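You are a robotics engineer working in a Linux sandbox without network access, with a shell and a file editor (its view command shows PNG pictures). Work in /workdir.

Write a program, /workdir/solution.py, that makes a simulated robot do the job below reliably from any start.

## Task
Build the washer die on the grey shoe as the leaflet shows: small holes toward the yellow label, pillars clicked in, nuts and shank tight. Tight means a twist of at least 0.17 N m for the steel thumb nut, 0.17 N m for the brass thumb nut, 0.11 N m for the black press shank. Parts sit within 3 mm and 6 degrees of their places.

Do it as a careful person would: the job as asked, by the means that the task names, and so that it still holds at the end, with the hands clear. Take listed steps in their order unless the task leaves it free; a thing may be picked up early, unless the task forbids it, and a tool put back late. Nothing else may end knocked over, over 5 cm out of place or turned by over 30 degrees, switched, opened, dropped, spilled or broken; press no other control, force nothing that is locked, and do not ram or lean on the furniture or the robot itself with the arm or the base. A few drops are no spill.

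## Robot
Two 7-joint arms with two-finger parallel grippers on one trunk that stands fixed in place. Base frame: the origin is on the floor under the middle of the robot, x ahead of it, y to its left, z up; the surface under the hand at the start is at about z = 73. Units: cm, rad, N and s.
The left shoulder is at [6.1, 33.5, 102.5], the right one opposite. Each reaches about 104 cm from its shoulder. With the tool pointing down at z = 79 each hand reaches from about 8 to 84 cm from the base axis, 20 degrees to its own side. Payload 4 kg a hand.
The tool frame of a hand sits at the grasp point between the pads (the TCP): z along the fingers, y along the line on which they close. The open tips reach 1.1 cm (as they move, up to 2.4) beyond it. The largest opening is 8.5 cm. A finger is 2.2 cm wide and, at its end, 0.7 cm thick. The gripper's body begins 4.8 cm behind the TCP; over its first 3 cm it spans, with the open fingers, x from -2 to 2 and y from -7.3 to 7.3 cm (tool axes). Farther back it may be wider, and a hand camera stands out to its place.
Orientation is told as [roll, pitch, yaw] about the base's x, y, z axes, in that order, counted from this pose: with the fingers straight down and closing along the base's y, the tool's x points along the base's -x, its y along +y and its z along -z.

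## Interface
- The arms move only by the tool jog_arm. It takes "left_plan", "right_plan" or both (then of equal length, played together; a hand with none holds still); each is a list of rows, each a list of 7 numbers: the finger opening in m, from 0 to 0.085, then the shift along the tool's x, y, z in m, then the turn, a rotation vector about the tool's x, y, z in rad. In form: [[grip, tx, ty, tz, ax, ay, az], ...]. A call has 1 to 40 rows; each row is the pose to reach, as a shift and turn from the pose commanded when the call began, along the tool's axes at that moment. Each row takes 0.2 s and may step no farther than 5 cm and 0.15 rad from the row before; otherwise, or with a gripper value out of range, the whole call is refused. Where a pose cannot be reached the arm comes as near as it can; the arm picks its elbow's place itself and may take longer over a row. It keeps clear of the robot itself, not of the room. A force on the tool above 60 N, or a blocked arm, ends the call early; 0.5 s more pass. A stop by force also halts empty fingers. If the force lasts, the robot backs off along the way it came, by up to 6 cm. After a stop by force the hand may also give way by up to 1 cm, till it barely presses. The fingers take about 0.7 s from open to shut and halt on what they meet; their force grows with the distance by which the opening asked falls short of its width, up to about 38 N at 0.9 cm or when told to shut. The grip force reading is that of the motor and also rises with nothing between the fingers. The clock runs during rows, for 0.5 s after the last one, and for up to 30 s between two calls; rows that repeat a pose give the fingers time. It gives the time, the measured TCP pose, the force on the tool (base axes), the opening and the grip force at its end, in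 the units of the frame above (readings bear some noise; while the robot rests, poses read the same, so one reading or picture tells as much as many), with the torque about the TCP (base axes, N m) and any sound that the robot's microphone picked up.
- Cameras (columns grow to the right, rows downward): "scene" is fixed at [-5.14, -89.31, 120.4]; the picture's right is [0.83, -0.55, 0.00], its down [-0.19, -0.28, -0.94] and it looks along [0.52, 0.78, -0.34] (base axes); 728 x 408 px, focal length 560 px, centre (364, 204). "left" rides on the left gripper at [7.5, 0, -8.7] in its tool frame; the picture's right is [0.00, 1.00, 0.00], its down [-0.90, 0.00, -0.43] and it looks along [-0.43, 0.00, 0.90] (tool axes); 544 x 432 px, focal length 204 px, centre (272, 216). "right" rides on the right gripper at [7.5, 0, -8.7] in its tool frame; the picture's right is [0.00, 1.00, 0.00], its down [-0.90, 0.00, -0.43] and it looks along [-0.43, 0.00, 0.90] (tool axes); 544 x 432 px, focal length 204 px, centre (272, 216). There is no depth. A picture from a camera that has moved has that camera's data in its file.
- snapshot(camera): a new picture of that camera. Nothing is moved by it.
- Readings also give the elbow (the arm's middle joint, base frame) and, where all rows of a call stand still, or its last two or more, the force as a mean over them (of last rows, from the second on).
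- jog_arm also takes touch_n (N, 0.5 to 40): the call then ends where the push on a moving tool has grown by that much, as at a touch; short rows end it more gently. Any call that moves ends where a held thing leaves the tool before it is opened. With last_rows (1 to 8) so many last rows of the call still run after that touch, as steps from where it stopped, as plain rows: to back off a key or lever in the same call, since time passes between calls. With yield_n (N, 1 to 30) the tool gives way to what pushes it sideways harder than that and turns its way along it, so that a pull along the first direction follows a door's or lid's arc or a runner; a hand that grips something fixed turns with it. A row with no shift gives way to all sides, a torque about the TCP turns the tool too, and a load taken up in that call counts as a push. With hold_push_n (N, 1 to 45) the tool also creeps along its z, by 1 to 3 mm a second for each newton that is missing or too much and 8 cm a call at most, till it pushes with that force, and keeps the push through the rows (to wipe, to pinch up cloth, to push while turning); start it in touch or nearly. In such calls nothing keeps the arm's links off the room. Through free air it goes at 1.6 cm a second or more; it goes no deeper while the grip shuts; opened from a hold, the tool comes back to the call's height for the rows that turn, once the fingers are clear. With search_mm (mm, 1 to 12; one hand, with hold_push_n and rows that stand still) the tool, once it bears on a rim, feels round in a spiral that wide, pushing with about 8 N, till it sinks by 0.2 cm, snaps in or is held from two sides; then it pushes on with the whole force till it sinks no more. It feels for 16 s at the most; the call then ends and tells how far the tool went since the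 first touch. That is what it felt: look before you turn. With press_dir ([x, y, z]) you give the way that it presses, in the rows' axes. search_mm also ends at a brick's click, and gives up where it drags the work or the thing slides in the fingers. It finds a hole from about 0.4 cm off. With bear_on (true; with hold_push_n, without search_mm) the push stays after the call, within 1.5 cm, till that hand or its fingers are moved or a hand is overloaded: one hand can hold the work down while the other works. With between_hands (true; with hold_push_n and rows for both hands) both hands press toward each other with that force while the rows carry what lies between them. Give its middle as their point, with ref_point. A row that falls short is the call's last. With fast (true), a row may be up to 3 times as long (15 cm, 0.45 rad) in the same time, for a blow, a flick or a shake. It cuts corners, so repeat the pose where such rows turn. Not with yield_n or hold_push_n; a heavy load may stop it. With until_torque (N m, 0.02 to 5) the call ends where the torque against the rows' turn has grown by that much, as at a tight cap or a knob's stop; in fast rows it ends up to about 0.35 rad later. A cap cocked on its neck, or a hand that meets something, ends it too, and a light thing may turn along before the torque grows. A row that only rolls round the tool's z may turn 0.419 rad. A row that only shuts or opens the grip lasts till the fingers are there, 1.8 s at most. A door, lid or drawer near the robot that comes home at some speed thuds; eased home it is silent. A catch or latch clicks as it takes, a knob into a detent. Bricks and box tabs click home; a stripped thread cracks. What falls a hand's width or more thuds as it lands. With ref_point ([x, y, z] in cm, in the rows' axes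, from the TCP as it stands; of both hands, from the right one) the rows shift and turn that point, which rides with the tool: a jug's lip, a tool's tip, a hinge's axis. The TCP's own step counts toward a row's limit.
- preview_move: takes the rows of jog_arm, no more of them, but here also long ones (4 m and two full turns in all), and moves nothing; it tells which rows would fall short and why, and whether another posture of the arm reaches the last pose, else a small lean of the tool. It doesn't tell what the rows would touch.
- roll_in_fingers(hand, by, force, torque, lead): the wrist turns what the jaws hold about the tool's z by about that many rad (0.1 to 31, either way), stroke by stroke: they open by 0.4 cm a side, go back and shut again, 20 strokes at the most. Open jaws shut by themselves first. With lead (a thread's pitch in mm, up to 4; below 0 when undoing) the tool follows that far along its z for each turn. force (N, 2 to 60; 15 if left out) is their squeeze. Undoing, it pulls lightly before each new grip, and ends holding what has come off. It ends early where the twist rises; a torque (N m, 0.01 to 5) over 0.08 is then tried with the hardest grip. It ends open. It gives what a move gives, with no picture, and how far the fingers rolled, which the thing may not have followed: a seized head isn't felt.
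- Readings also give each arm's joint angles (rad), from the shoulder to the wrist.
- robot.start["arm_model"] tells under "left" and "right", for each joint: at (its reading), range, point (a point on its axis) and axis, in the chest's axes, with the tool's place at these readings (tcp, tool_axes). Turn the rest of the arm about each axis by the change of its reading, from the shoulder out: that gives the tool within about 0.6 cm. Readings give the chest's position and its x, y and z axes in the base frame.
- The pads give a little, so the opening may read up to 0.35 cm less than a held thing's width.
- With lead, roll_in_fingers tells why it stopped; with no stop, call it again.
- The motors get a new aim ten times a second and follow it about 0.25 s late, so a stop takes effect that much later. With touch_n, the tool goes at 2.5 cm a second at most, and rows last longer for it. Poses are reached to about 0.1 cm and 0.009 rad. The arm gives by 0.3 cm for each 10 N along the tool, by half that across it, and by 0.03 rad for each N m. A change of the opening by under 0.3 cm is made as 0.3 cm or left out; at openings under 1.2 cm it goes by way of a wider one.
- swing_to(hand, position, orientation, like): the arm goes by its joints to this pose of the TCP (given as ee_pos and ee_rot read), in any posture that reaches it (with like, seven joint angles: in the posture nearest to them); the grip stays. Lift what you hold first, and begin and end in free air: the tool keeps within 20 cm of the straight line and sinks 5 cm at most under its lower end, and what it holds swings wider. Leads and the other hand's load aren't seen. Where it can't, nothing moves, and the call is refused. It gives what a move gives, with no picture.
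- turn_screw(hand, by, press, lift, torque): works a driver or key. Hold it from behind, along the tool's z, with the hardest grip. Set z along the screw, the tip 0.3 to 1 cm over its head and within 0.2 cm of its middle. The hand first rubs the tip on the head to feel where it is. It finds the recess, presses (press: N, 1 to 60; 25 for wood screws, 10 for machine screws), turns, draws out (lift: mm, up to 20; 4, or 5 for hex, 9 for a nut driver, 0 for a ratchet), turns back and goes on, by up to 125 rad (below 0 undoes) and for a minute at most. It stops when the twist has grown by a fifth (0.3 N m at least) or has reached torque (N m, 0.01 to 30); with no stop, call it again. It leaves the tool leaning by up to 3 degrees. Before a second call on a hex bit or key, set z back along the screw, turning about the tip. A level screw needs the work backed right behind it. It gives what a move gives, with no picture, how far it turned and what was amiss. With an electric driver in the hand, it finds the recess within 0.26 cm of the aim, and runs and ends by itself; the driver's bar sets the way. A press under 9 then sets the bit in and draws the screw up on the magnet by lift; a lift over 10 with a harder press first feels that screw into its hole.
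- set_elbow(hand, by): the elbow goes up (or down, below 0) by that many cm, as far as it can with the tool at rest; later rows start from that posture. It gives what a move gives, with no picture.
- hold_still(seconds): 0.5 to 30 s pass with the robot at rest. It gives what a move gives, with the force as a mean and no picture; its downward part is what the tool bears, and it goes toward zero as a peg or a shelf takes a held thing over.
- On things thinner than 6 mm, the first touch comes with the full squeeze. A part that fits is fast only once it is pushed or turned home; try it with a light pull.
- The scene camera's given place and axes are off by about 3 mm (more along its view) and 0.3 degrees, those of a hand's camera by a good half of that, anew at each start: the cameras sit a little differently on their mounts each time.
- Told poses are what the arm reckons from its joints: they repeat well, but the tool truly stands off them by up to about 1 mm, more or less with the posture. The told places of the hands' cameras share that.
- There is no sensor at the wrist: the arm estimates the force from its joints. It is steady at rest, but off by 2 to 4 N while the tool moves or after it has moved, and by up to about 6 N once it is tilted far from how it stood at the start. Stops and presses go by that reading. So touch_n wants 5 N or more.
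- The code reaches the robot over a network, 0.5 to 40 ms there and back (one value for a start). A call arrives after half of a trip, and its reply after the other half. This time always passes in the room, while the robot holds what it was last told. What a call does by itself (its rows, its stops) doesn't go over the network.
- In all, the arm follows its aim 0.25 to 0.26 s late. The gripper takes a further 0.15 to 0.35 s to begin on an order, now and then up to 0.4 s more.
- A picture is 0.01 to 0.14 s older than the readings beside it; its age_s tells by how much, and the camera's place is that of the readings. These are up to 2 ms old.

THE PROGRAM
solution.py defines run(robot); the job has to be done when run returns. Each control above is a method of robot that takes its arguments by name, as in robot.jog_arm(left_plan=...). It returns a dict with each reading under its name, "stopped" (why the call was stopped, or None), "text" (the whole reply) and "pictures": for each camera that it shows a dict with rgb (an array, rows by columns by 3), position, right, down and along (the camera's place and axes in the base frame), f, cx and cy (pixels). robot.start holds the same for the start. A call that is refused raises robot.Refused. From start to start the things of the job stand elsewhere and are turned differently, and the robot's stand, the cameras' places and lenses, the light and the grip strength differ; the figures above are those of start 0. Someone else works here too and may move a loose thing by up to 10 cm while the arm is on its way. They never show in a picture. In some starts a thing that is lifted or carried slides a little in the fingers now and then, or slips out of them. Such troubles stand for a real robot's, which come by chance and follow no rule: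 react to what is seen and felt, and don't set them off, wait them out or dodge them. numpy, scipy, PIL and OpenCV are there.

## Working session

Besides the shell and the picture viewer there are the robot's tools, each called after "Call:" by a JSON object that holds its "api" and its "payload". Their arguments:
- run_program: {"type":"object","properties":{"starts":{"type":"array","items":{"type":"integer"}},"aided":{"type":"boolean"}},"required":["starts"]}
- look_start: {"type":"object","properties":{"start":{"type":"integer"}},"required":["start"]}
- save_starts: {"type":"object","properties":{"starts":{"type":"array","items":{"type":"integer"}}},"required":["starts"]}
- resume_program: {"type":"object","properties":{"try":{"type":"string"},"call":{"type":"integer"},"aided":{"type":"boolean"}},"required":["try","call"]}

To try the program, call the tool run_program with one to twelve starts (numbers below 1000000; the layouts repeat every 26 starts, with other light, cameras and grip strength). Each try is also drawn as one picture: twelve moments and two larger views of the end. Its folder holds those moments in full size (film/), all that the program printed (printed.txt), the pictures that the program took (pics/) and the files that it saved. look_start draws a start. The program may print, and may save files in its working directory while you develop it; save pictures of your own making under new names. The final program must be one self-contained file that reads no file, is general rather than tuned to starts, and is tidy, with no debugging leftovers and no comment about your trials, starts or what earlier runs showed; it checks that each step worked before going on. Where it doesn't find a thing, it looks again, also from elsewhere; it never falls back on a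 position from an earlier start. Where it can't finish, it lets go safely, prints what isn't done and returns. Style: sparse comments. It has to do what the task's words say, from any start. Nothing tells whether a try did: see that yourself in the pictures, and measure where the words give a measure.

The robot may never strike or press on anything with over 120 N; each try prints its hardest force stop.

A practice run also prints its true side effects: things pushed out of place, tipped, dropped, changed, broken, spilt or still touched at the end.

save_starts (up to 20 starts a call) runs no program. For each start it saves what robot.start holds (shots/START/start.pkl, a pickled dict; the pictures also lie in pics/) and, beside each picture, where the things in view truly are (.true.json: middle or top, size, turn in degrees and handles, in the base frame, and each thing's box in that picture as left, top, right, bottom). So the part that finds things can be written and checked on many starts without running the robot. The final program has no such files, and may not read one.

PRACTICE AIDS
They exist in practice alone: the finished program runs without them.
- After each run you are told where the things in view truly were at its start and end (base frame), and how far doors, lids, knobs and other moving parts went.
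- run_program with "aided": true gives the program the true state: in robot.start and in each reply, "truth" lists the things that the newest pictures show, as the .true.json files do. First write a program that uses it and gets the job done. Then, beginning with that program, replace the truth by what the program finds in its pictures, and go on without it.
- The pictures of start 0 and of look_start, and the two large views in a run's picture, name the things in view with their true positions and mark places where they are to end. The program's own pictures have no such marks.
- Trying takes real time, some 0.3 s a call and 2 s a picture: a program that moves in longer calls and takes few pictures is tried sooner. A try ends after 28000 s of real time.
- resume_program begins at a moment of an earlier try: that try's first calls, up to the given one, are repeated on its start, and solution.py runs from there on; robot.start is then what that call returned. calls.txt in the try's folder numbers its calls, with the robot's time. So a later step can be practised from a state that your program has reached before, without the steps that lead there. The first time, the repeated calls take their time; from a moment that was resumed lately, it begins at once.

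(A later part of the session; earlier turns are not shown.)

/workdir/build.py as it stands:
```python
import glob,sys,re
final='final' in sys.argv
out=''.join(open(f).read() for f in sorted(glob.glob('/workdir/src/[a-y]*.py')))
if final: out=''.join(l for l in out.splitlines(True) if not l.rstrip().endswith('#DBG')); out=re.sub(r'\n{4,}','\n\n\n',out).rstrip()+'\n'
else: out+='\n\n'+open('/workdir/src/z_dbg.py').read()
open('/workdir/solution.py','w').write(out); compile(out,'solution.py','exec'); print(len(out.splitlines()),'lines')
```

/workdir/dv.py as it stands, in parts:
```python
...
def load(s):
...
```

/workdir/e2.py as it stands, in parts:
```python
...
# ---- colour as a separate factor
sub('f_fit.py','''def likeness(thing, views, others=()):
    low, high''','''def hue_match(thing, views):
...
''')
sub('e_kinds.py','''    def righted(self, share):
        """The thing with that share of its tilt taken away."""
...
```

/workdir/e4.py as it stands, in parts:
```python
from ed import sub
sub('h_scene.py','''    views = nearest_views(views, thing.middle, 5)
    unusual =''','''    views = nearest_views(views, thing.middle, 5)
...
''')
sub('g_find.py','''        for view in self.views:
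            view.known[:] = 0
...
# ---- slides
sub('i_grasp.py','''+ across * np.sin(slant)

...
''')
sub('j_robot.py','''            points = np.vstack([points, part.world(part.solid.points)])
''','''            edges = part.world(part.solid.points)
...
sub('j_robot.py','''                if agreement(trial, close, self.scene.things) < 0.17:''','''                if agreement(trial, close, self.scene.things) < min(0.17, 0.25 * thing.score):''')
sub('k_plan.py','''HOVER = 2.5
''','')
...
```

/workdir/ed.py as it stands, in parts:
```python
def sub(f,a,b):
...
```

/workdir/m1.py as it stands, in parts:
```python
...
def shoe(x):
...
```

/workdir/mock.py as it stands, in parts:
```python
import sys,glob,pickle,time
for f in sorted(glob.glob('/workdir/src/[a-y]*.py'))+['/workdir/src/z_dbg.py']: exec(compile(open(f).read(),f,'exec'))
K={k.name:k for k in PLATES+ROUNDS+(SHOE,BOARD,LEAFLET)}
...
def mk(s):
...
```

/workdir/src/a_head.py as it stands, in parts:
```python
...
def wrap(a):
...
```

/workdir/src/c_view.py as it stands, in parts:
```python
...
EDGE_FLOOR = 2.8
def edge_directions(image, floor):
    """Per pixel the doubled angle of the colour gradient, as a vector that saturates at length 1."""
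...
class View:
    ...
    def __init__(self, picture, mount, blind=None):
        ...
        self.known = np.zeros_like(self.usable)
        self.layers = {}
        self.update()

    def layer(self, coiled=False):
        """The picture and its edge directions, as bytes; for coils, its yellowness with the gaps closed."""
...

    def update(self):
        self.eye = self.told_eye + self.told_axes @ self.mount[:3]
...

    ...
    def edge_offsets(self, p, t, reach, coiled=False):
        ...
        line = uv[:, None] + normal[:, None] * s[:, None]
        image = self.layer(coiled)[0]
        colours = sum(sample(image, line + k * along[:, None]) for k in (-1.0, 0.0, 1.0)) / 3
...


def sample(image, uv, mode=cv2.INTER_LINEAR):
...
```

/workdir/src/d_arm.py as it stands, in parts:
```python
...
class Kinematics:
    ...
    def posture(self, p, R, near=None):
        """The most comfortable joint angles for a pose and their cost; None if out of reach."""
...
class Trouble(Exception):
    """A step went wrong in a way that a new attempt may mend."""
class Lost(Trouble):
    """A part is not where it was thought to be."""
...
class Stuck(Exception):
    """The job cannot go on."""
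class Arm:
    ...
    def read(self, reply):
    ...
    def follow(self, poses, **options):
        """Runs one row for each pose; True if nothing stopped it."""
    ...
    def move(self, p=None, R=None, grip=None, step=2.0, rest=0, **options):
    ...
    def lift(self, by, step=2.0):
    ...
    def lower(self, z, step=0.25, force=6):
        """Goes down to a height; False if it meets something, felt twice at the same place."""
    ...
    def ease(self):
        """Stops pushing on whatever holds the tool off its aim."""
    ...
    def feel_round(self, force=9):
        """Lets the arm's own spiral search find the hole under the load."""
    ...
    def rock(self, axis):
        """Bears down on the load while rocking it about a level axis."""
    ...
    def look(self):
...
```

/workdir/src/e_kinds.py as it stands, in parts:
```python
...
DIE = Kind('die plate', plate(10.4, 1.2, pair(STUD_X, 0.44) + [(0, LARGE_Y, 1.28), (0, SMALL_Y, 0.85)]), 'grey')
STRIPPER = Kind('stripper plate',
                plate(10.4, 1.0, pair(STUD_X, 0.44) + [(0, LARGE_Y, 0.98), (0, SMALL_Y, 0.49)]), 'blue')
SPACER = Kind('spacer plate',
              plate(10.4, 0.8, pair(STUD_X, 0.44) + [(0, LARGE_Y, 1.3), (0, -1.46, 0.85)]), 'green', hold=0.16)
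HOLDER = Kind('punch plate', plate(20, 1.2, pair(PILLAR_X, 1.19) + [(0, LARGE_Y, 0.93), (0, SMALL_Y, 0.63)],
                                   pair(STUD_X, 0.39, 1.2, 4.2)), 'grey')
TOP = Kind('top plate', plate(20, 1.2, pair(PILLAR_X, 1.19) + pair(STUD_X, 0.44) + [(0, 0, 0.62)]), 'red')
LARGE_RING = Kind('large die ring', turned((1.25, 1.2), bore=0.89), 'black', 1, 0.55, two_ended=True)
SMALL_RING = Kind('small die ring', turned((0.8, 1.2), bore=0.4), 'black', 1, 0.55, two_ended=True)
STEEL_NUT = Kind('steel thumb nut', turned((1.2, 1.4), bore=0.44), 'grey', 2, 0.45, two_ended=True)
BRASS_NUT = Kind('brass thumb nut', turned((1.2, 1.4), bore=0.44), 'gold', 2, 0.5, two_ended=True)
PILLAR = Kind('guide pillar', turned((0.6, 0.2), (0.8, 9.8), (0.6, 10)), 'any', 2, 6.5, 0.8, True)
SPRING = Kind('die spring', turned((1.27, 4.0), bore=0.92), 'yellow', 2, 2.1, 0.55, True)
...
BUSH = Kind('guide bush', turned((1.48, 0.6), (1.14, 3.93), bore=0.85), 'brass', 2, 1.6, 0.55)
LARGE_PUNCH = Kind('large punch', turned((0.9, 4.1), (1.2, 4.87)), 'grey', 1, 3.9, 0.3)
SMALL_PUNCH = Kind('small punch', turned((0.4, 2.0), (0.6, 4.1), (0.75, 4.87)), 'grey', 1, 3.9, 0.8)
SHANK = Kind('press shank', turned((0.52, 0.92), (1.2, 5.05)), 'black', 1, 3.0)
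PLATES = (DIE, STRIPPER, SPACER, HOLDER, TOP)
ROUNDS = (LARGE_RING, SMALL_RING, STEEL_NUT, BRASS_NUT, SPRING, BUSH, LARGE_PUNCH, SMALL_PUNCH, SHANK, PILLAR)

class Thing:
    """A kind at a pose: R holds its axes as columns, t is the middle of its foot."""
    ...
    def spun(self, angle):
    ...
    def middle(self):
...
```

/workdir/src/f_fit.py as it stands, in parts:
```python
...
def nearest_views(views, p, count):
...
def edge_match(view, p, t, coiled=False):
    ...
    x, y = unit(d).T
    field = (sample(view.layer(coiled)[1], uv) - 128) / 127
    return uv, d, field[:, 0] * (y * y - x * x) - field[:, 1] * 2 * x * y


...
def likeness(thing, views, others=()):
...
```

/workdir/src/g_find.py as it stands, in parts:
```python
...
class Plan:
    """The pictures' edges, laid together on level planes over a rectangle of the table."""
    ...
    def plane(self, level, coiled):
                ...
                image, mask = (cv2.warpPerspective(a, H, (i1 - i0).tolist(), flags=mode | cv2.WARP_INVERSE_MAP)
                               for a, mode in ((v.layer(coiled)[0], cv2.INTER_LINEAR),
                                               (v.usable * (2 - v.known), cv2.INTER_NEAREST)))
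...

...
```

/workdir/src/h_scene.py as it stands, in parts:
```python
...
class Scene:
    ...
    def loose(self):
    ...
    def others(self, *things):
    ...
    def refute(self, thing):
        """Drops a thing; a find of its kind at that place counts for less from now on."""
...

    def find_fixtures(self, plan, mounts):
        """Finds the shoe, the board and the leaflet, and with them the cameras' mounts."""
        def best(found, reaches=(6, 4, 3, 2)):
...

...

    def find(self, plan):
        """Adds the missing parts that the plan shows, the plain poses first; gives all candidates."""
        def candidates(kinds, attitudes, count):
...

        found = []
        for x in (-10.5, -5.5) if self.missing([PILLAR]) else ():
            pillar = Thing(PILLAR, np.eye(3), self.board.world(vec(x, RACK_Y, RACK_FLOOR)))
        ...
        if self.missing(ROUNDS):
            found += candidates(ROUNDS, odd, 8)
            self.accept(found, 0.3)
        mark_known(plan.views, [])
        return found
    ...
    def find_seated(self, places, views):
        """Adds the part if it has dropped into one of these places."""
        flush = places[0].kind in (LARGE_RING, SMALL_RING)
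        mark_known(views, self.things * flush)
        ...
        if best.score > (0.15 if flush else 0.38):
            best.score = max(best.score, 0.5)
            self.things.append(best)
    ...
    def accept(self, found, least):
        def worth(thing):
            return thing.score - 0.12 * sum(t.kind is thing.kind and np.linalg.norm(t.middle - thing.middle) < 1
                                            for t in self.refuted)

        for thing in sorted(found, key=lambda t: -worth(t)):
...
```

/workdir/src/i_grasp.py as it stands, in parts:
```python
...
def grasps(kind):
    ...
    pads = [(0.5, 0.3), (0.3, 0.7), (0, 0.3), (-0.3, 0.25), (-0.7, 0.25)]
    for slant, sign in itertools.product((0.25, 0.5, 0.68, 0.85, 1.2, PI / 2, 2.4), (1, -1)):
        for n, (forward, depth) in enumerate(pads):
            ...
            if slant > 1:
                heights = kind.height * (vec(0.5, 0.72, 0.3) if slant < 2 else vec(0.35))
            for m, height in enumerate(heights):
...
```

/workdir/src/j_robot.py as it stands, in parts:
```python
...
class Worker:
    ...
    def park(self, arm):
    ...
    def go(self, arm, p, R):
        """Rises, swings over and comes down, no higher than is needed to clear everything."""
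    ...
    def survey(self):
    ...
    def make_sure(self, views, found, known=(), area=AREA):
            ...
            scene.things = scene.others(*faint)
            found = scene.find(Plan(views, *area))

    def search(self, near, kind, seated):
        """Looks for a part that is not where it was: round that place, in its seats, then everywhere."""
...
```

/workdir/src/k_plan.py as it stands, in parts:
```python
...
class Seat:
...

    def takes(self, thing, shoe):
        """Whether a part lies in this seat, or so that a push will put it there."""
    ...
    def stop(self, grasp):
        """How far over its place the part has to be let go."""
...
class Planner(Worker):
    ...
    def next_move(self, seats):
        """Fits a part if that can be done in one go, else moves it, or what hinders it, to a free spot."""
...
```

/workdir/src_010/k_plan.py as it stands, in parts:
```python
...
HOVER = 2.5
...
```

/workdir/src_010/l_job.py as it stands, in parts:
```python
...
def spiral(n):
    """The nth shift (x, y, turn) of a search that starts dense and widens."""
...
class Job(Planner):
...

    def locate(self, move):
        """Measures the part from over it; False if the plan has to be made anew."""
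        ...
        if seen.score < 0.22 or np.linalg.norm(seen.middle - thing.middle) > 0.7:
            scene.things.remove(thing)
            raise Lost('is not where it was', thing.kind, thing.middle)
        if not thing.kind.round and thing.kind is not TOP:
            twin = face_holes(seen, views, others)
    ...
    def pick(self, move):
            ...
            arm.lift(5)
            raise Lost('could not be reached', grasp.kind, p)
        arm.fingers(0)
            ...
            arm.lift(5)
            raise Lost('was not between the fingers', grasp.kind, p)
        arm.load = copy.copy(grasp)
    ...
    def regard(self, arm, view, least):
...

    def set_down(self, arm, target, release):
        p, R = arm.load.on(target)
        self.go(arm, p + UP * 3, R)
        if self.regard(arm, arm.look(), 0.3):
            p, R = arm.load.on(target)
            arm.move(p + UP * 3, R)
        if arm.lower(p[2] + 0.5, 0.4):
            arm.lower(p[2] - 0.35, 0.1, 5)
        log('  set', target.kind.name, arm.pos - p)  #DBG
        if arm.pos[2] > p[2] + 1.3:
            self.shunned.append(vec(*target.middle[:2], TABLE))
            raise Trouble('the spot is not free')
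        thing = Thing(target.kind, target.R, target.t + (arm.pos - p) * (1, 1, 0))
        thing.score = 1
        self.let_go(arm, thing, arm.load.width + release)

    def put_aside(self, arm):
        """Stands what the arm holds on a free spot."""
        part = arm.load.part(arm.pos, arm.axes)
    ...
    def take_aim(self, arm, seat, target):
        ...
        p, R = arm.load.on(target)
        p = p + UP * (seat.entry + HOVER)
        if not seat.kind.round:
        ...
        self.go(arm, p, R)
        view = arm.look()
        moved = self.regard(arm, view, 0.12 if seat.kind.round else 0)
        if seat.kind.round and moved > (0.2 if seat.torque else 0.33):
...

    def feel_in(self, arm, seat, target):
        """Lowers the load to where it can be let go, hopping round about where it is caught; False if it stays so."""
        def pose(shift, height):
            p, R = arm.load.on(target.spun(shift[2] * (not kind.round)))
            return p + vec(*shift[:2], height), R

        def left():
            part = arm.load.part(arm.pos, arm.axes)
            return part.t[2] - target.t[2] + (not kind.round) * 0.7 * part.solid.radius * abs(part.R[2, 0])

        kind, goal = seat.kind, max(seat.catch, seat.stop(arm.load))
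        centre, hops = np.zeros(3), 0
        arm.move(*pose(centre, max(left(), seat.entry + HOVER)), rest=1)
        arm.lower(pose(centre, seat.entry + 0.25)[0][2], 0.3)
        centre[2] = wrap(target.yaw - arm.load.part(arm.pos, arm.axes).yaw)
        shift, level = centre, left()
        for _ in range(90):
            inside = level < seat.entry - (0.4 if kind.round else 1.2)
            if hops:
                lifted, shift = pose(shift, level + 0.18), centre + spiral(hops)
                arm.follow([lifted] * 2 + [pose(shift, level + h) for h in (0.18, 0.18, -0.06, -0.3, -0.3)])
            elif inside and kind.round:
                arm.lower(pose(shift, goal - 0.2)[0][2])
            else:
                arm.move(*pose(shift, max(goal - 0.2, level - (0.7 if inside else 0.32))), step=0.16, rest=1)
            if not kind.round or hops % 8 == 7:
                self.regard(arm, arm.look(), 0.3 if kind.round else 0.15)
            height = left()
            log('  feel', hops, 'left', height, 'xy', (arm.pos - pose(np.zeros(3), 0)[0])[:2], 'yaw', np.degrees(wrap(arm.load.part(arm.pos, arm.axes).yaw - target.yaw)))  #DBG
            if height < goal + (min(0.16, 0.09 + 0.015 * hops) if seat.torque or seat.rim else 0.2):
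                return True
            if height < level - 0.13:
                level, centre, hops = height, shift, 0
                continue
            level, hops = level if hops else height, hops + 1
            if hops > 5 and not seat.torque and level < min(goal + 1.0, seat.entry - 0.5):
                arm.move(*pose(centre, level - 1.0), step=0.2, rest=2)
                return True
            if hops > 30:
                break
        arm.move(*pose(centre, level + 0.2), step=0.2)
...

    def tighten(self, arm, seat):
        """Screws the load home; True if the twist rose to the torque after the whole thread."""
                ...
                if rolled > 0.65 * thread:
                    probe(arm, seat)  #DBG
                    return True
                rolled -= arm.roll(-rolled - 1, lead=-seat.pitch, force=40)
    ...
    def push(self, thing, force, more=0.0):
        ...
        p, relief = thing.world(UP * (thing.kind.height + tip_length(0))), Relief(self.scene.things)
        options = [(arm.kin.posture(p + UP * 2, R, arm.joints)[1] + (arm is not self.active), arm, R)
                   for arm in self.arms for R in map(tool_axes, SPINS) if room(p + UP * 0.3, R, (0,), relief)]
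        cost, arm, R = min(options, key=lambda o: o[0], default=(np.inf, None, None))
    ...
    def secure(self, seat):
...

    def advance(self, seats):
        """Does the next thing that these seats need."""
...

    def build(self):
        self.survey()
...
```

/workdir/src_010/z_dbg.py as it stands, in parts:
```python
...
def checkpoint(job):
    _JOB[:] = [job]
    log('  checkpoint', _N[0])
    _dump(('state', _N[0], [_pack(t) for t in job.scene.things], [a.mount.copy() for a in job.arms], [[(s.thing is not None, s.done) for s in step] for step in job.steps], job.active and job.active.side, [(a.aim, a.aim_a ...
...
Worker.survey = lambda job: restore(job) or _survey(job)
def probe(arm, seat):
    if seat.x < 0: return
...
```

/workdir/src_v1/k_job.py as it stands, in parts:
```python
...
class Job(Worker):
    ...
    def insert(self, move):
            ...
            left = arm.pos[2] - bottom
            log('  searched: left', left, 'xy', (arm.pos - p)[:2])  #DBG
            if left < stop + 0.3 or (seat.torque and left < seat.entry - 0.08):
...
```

```bash
cd /workdir && cat > e5.py <<'E'
from ed import sub
sub('h_scene.py','best.score = max(best.score, 0.5)','best.score = 1')
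sub('h_scene.py','''    def find(self, plan):
        """Adds the missing parts that the plan shows, the plain poses first; gives all candidates."""''',
'''    def find(self, plan, earlier=()):
        """Adds the missing parts that the plan shows, the plain poses first; gives all candidates."""''')
sub('h_scene.py','''        found = []
        for x in (-10.5''','''        found = [t for t in earlier if not t.level]
        for thing in found:
            views = nearest_views(plan.views, thing.middle, 4)
            fit(thing, views, self.things, shift=(0.3, 0.3, 0.1), spin=(0.05, 0.05, 0.2))
            thing.score = likeness(thing, views, self.things) - 0.08
        for x in (-10.5''')
sub('h_scene.py','''            found += candidates(ROUNDS, odd, 8)
            self.accept(found, 0.3)
''','''            found += candidates(ROUNDS, odd, 8)
        self.accept(found, 0.3)
''')
sub('j_robot.py','found = scene.find(Plan(views, *area))\n\n','found = scene.find(Plan(views, *area), faint)\n\n')
s=open('src/l_job.py').read()
def between(a,b,new):
    global s
    i,j=s.index(a),s.index(b); s=s[:i]+new+s[j:]
between('    def set_down(','    def put_aside(','''    def set_down(self, arm, target, release):
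        p, R = arm.load.on(target)
        self.go(arm, p + UP * (arm.load.hover + 0.4), R)
        if not target.kind.round and self.regard(arm, arm.look(), 0.3):
            p, R = arm.load.on(target)
            arm.move(p + UP * 3, R)
        if arm.lower(p[2] + 0.5, 0.4):
            arm.lower(p[2] - 0.35, 0.1, 5)
        log('  set', target.kind.name, arm.pos - p)  #DBG
        if arm.pos[2] > p[2] + arm.load.slack + 0.5:
            self.shunned.append(vec(*target.middle[:2], TABLE))
            arm.lift(2)
            raise Trouble('the spot is not free')
        thing = Thing(target.kind, target.R, target.t + (arm.pos - p) * (1, 1, 0))
        thing.score = 1
        self.let_go(arm, thing, arm.load.width + release)

''')
between('    def feel_in(','    def tighten(','''    def feel_in(self, arm, seat, target):
        """Lowers the load to where it can be let go, hopping round about where it is caught; False if it stays so."""
        def pose(shift, height):
            p, R = arm.load.on(target.spun(shift[2] * (not kind.round)))
            return p + vec(*shift[:2], height), R

        def left():
            part = arm.load.part(arm.pos, arm.axes)
            return part.t[2] - target.t[2] + (not kind.round) * 0.7 * part.solid.radius * abs(part.R[2, 0])

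        kind, goal, slack = seat.kind, max(seat.catch, seat.stop(arm.load)), arm.load.slack
        centre, hops, rocking = np.zeros(3), 0, False
        arm.move(*pose(centre, max(left(), seat.entry + arm.load.hover)), rest=1)
        arm.lower(pose(centre, seat.entry + 0.25)[0][2], 0.3)
        centre[2] = wrap(target.yaw - arm.load.part(arm.pos, arm.axes).yaw)
        shift, level = centre, left()
        mouth = seat.entry if level < seat.entry + 0.38 else level  # higher when the load has slid down
        for _ in range(90 if mouth == seat.entry or not seat.torque else 0):
            depth = mouth - level
            rocking = not kind.round and depth > 0.3 and (hops % 4 == 2 or rocking and not hops)
            if rocking:
                arm.move(*pose(centre, level), step=0.2)
                arm.rock(target.R[:, 0])
                shift = centre
            elif kind in RINGS and hops in (3, 12):
                arm.move(*pose(centre, level + 0.18), step=0.2)
                arm.feel_round()
                arm.ease()
                shift = (arm.pos - pose(np.zeros(3), 0)[0]) * (1, 1, 0)
            elif hops:
                lifted, shift = pose(shift, level + 0.18), centre + spiral(hops)
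                arm.follow([lifted] * 2 + [pose(shift, level + h) for h in (0.18, 0.18, -0.06, -0.3, -0.3)])
            elif kind.round and depth > 0.4:
                arm.lower(pose(shift, goal - 0.2)[0][2])
            else:
                arm.move(*pose(shift, max(goal - 0.2, level - (0.7 if depth > 1.2 else 0.32))), step=0.16, rest=1)
            if not kind.round:
                self.regard(arm, arm.look(), 0.15)
            height = left()
            log('  feel', hops, 'rock' * rocking, 'left', height, 'xy', (arm.pos - pose(np.zeros(3), 0)[0])[:2], 'yaw', np.degrees(wrap(arm.load.part(arm.pos, arm.axes).yaw - target.yaw)))  #DBG
            if height < goal + (min(0.16, 0.09 + 0.015 * hops) if seat.torque or seat.rim else 0.2):
                return True
            if height < level - 0.13:
                level, centre, hops = height, shift, 0
                continue
            level, hops = level if hops else height, hops + 1
            if hops > 6 and not seat.torque and level < min(goal + slack + 0.3, mouth - 0.5):
                arm.move(*pose(centre, level - 1.0), step=0.2, rest=2)
                return True
            if hops > (28 if mouth == seat.entry else 13):
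                break
        arm.move(*pose(centre, level + 0.2), step=0.2)
        arm.lift(max(seat.entry + arm.load.hover - level, seat.entry + 0.8), 0.4)
        return False

    def insert(self, move):
        arm, seat = move.arm, move.seat
        for each in self.arms:
            each.clicks = 0
        seat.fell_in = False
        if not self.feel_in(arm, seat, self.take_aim(arm, seat, move.target)):
            for below in self.steps[max(0, [seat in step for step in self.steps].index(True) - 1)]:
                below.done = below.done and below.kind is PILLAR
            raise Trouble(f'the {seat.kind.name} did not go in')
        tight = not seat.torque or self.tighten(arm, seat)
        self.let_go(arm, seat.fill(self.scene.shoe), move.grasp.width + move.release)
        if not tight:
            self.unseat(seat, 'did not come tight')

''')
between('    def advance(','    def build(','''    def seek(self, near, kind, seats):
        """Searches for a part, also in those of the seats that are meant for it."""
        places = [seat.pose(self.scene.shoe) for seat in seats if seat.kind is kind and not seat.thing]
        self.search(near, kind, [Thing(kind, t.R, t.t + UP * seats[0].catch) for t in places])

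    def advance(self, seats):
        """Does the next thing that these seats need."""
        scene, kind = self.scene, seats[0].kind
        parts = [t for t in scene.loose() if t.kind is kind]
        fallen = [(s, t) for s in seats for t in parts if not s.thing and not s.fell_in and s.takes(t, scene.shoe)]
        if self.active.load:
            self.put_aside(self.active)
        elif self.lost:
            self.seek(*self.lost.pop(), seats)
        elif fallen:
            seat, thing = fallen[0]
            seat.fell_in = True
            scene.things = scene.others(thing) + [seat.fill(scene.shoe)]
        elif any(seat.thing for seat in seats):
            self.secure(next(seat for seat in seats if seat.thing))
        elif not parts:
            self.seek(scene.shoe.t, kind, seats)
            if not any(t.kind is kind for t in scene.loose()):
                raise Stuck(f'the {kind.name} was not found')
        elif (move := self.next_move(seats)) is None:
            if len(scene.doubts(parts[0])) > 1:
                raise Stuck(f'there is no way to take the {kind.name}')
            self.miss(parts[0], 'seems out of reach')
        else:
            log('MOVE', move.thing, move.arm.side, 'seat' if move.seat else move.target, 'cost', move.cost, 'slant', move.grasp.slant, 'across', move.grasp.across, 'low', move.grasp.low, 'play', move.play)  #DBG
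            if self.pick(move):
                if move.seat:
                    self.insert(move)
                else:
                    self.set_down(move.arm, move.target, move.release)

''')
open('src/l_job.py','w').write(s)
sub('l_job.py','p = p + UP * (seat.entry + HOVER)','p = p + UP * (seat.entry + arm.load.hover)')
sub('l_job.py','''        view = arm.look()
        moved =''','''        forced_drop(arm, seat)  #DBG
        view = arm.look()
        moved =''')
sub('l_job.py','''    def locate(self''','''    def miss(self, thing, why):
        self.scene.refute(thing)
        raise Lost(why, thing.kind, thing.middle)

    def locate(self''')
sub('l_job.py','''            scene.things.remove(thing)
            raise Lost('is not where it was', thing.kind, thing.middle)
''','''            self.miss(thing, 'is not where it was')
''')
sub('l_job.py','''            raise Lost('could not be reached', grasp.kind, p)''','''            self.miss(move.thing, 'could not be reached')''')
sub('l_job.py','''            raise Lost('was not between the fingers', grasp.kind, p)''','''            self.miss(move.thing, 'was not between the fingers')''')
sub('l_job.py','''        options = [(arm.kin.posture(p + UP * 2, R, arm.joints)[1] + (arm is not self.active), arm, R)
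''','''        nearest = min(self.arms, key=lambda a: np.linalg.norm(a.kin.shoulder - self.scene.shoe.t))
        options = [(arm.kin.posture(p + UP * 2, R, arm.joints)[1] + 3 * (arm is not nearest), arm, R)
''')
sub('l_job.py','''                    probe(arm, seat)  #DBG
''','')
sub('k_plan.py','''    def takes(''','''    def fill(self, shoe):
        self.thing = self.pose(shoe)
        self.thing.fitted = True
        return self.thing

    def takes(''')
sub('h_scene.py','''    def find_fixtures(''','''    def doubts(self, thing):
        return [t for t in self.refuted if t.kind is thing.kind and np.linalg.norm(t.middle - thing.middle) < 1]

    def find_fixtures(''')
sub('h_scene.py','''            return thing.score - 0.12 * sum(t.kind is thing.kind and np.linalg.norm(t.middle - thing.middle) < 1
                                            for t in self.refuted)
''','''            return thing.score - 0.1 * len(self.doubts(thing))
''')
sub('h_scene.py','places[0].kind in (LARGE_RING, SMALL_RING)','places[0].kind in RINGS')
sub('e_kinds.py','''ROUNDS = (LARGE_RING, SMALL_RING, STEEL_NUT,''','''RINGS = (LARGE_RING, SMALL_RING)
ROUNDS = (*RINGS, STEEL_NUT,''')
s=open('src/z_dbg.py').read()
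s=s[:s.index('def probe(')]+'''import resource
_START = int(os.getcwd().split('start')[-1]) if _RUN else -1
_DROPS = {0: [DIE, LARGE_RING, SMALL_RING, STRIPPER, STEEL_NUT], 3: [PILLAR, SPRING, BUSH], 7: [HOLDER, LARGE_PUNCH, SMALL_PUNCH], 9: [SPACER, TOP, BRASS_NUT, SHANK]}.get(_START, [])
def forced_drop(arm, seat):
    if seat.kind in _DROPS:
        _DROPS.remove(seat.kind); log('FORCED DROP', seat.kind.name)
        g = np.random.default_rng(_START + _N[0]); load = arm.load
        arm.move(arm.aim + np.r_[g.normal(0, 0.8, 2), 0.5], rest=1)
        arm.move(grip=arm.width + 1.0, rest=3); arm.move(grip=0, rest=3)
'''
s=s.replace("log('  checkpoint', _N[0])","log('  checkpoint', _N[0], 'rss', resource.getrusage(0).ru_maxrss // 1024)")
open('src/z_dbg.py','w').write(s)
E
python3 e5.py && python3 build.py && python3 b1.py 010_start10 && sed -i 's/^def probe.*/def forced_drop(*a): pass/' mock.py && python3 - <<'E'
import sys; sys.path.insert(0,'/workdir')
from b1 import *
r,S,V,found,M=survey('010_start10')
pickle.dump(([(x.kind.name,x.R,x.t) for x in S.things],M,[]),open('v/scene10.pkl','wb'))
E
python3 mock.py 10 2>&1 | cut -c1-220 | tail -22
```

```text
2143 lines
010_start10 45 views 57s rss 300 missing []
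   shsho:0.59 boboa:0.72 lelea:0.89 gupil:0.58 gupil:0.62 topla:0.87 stpla:0.79 pupla:0.77 dipla:0.76 sppla:0.66 dispr:0.87 brnut:0.85 stnut:0.81 larin:0.78 smrin:0.78 gubus:0.74 brnut:0.69 gubus:0.68 stnut:0.61 dispr:0.77 prsha:0.54 lapun:0.47 smpun:0.40
START 10 <shoe [62.24  9.04 75.6 ] tilt 0 yaw -90.0 s 0.00> []
0s MOVE <die plate [48.91 14.26 73.6 ] tilt 0 yaw 149.3 s 0.00> left seat cost 0.22 slant 0 across 0 low 0.2 play 1.8
Traceback (most recent call last):
  File "/workdir/mock.py", line 51, in <module>
    try: job.build(); break
         ~~~~~~~~~^^
  File "/workdir/src/l_job.py", line 341, in build
    self.advance([seat for seat in todo if seat.kind is kind])
    ~~~~~~~~~~~~^^^^^^^^^^^^^^^^^^^^^^^^^^^^^^^^^^^^^^^^^^^^^^
  File "/workdir/src/l_job.py", line 326, in advance
    self.insert(move)
    ~~~~~~~~~~~^^^^^^
  File "/workdir/src/l_job.py", line 219, in insert
    if not self.feel_in(arm, seat, self.take_aim(arm, seat, move.target)):
           ~~~~~~~~~~~~^^^^^^^^^^^^^^^^^^^^^^^^^^^^^^^^^^^^^^^^^^^^^^^^^^
  File "/workdir/src/l_job.py", line 198, in feel_in
    log('  feel', hops, 'rock' * rocking, 'left', height, 'xy', (arm.pos - pose(np.zeros(3), 0)[0])[:2], 'yaw', np.degrees(wrap(arm.load.part(arm.pos, arm.axes).yaw - target.yaw)))  #DBG
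                        ~~~~~~~^~~~~~~~~
TypeError: can't multiply sequence by non-int of type 'numpy.bool'
```

```bash
cd /workdir && cat > e6.py <<'E'
from ed import sub
sub('i_grasp.py','(0.25, 0.5, 0.68, 0.85, 1.2, PI / 2, 2.4)','(0.25, 0.5, 0.68, 0.85, 1.2, PI / 2, 1.9, 2.4)')
sub('i_grasp.py','vec(0.5, 0.72, 0.3) if slant < 2','vec(0.5, 0.72, 0.3, 0.92) if slant < 2')
s=open('src/c_view.py').read()
i,j=s.index('    def layer('),s.index('    def update(')
s=s[:i]+'''    def layer(self, coiled):
        """The picture; for coils, its yellowness with the gaps closed."""
        if coiled not in self.layers:
            g, b = (self.image[..., k] / np.float32(self.grey[k]) for k in (1, 2))
            yellow = cv2.morphologyEx(200 * (g - b) / (g + b + 0.6), cv2.MORPH_CLOSE,
                                      cv2.getStructuringElement(cv2.MORPH_ELLIPSE, (7, 7)))
            self.layers[coiled] = np.clip(cv2.GaussianBlur(yellow, (0, 0), 1) + 75, 0, 255).astype(np.uint8)[..., None]
        return self.layers[coiled]

    def directions(self, uv, coiled):
        if coiled not in self.fields:
            self.fields[coiled] = (127 * edge_directions(self.layer(coiled), EDGE_FLOOR) + 128.5).astype(np.uint8)
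        return (sample(self.fields[coiled], uv) - 128) / 127

'''+s[j:]
s=s.replace('self.layers = {}','self.layers, self.fields = {False: self.image}, {}').replace('self.layer(coiled)[0]','self.layer(coiled)')
open('src/c_view.py','w').write(s)
sub('f_fit.py','(sample(view.layer(coiled)[1], uv) - 128) / 127','view.directions(uv, coiled)')
sub('g_find.py','v.layer(coiled)[0]','v.layer(coiled)')
E
python3 e6.py && python3 mock.py 10 2>&1 | cut -c1-220 | tail -5;  python3 b1.py 010_start10
```

```text
28s MOVE <brass thumb nut [48.   2.  73.7] tilt 0 yaw -75.0 s 1.00> left seat cost 0.22 slant 0 across 0 low 0.5 play 1.8
29s MOVE <press shank [ 76.3  -33.88  75.1 ] tilt 90 yaw 0.0 s 0.00> right <press shank [45.48  0.   74.2 ] tilt 90 yaw 180.0 s 0.00> cost 6.91 slant 1.9 across 0.5 low 4.18 play 1.8
29s MOVE <press shank [45.48  0.   74.2 ] tilt 90 yaw 180.0 s 1.00> left <press shank [48.    2.   75.53] tilt 0 yaw 60.0 s 0.00> cost 2.63 slant 0.68 across 0 low 3.0 play 1.8
30s MOVE <press shank [48.    2.   75.53] tilt 0 yaw 60.0 s 1.00> left seat cost 0.02 slant 0 across 0 low 3.0 play 1.8
calls 542
010_start10 45 views 52s rss 278 missing []
   shsho:0.59 boboa:0.72 lelea:0.89 gupil:0.58 gupil:0.62 topla:0.87 stpla:0.79 pupla:0.77 dipla:0.76 sppla:0.66 dispr:0.87 brnut:0.85 stnut:0.81 larin:0.78 smrin:0.78 gubus:0.74 brnut:0.69 gubus:0.68 stnut:0.61 dispr:0.77 prsha:0.54 lapun:0.47 smpun:0.40
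```

```bash
cd /workdir && cat > mock2.py <<'E'
# exercises the trouble paths for exceptions
from mock import *
import mock
mock.log=mock._log
R,job=mk(10); del job.search
for a in job.arms: job.park(a)
S=job.scene
for kind in (DIE,SMALL_RING,SHANK):
    t=S.of(kind)[0]; S.things.remove(t); t0=time.time()
    job.seek(S.shoe.t,kind,[s for st in job.steps for s in st if s.kind is kind]); print('searched',kind.name,time.time()-t0); S.things.append(t)
def quiet(*a,**k):
    if a[0] in('  feel',): print(a[1],a[2],end=';')
mock.log=quiet
for k,floor in ((0,2.0),(0,3.1),(0,.5),(1,1.2),(4,1.5),(5,2.9)):
    seats=job.steps[k]; m=job.next_move(seats)
    if not m.seat: print('indirect'); continue
    job.pick(m); z=m.grasp.on(m.target)[0][2]+floor
    put=R.put; R.put=lambda x,p,Rr,q=None: put(x,vec(*p[:2],max(p[2],z)),Rr,q)
    try: job.insert(m); print('in')
    except Trouble as e: print(e); job.put_aside(m.arm) if 0 else None
    R.put=put; m.arm.load=None; R.hold=0
    if seats[0].thing: S.things.remove(seats[0].thing); seats[0].thing=None
    S.things.append(m.thing)
E
python3 mock2.py 2>&1 | cut -c1-260 | tail -32
```

```text
  fallen []
search 200 [] missing ['die plate']
faint [] missing ['die plate']
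searched die plate 47.51338505744934
  seated? [<small die ring [60.84  9.04 75.8 ] tilt 0 yaw -90.0 s 0.00>]
  fallen []
search 15 [] missing ['small die ring']
faint [] missing ['small die ring']
  fallen []
search 24 [] missing ['small die ring']
faint [] missing ['small die ring']
  fallen []
search 200 [] missing ['small die ring']
faint [] missing ['small die ring']
searched small die ring 48.79367733001709
  seated? [<press shank [62.24  9.04 85.08] tilt 0 yaw -90.0 s 0.00>]
  fallen []
search 15 [] missing ['press shank']
faint [] missing ['press shank']
  fallen []
search 24 [] missing ['press shank']
faint [] missing ['press shank']
  fallen []
search 200 [] missing ['press shank']
faint [] missing ['press shank']
searched press shank 46.3257257938385
0 ;0 ;0 ;0 ;0 ;1 ;2 rock;3 ;4 ;5 ;6 rock;7 ;8 ;9 ;10 rock;11 ;12 ;13 ;14 rock;15 ;16 ;17 ;18 rock;19 ;20 ;21 ;22 rock;23 ;24 ;25 ;26 rock;27 ;28 ;the die plate did not go in
0 ;0 ;1 ;2 ;3 ;4 ;5 ;6 ;7 ;8 ;9 ;10 ;11 ;12 ;13 ;14 ;15 ;16 ;17 ;18 ;19 ;20 ;21 ;22 ;23 ;24 ;25 ;26 ;27 ;28 ;the die plate did not go in
0 ;0 ;0 ;0 ;0 ;0 ;0 ;0 ;1 ;2 rock;3 ;4 ;5 ;6 rock;in
0 ;0 ;1 ;2 ;3 ;4 ;5 ;6 ;7 ;8 ;9 ;10 ;11 ;12 ;13 ;14 ;15 ;16 ;17 ;18 ;19 ;20 ;21 ;22 ;23 ;24 ;25 ;26 ;27 ;28 ;the large die ring did not go in
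indirect
0 ;1 ;2 ;3 ;4 ;5 ;6 ;7 ;8 ;9 ;10 ;11 ;12 ;13 ;the guide pillar did not go in
```

```bash
cd /workdir && python3 build.py && cp solution.py solution_014.py
```

```text
2145 lines
```

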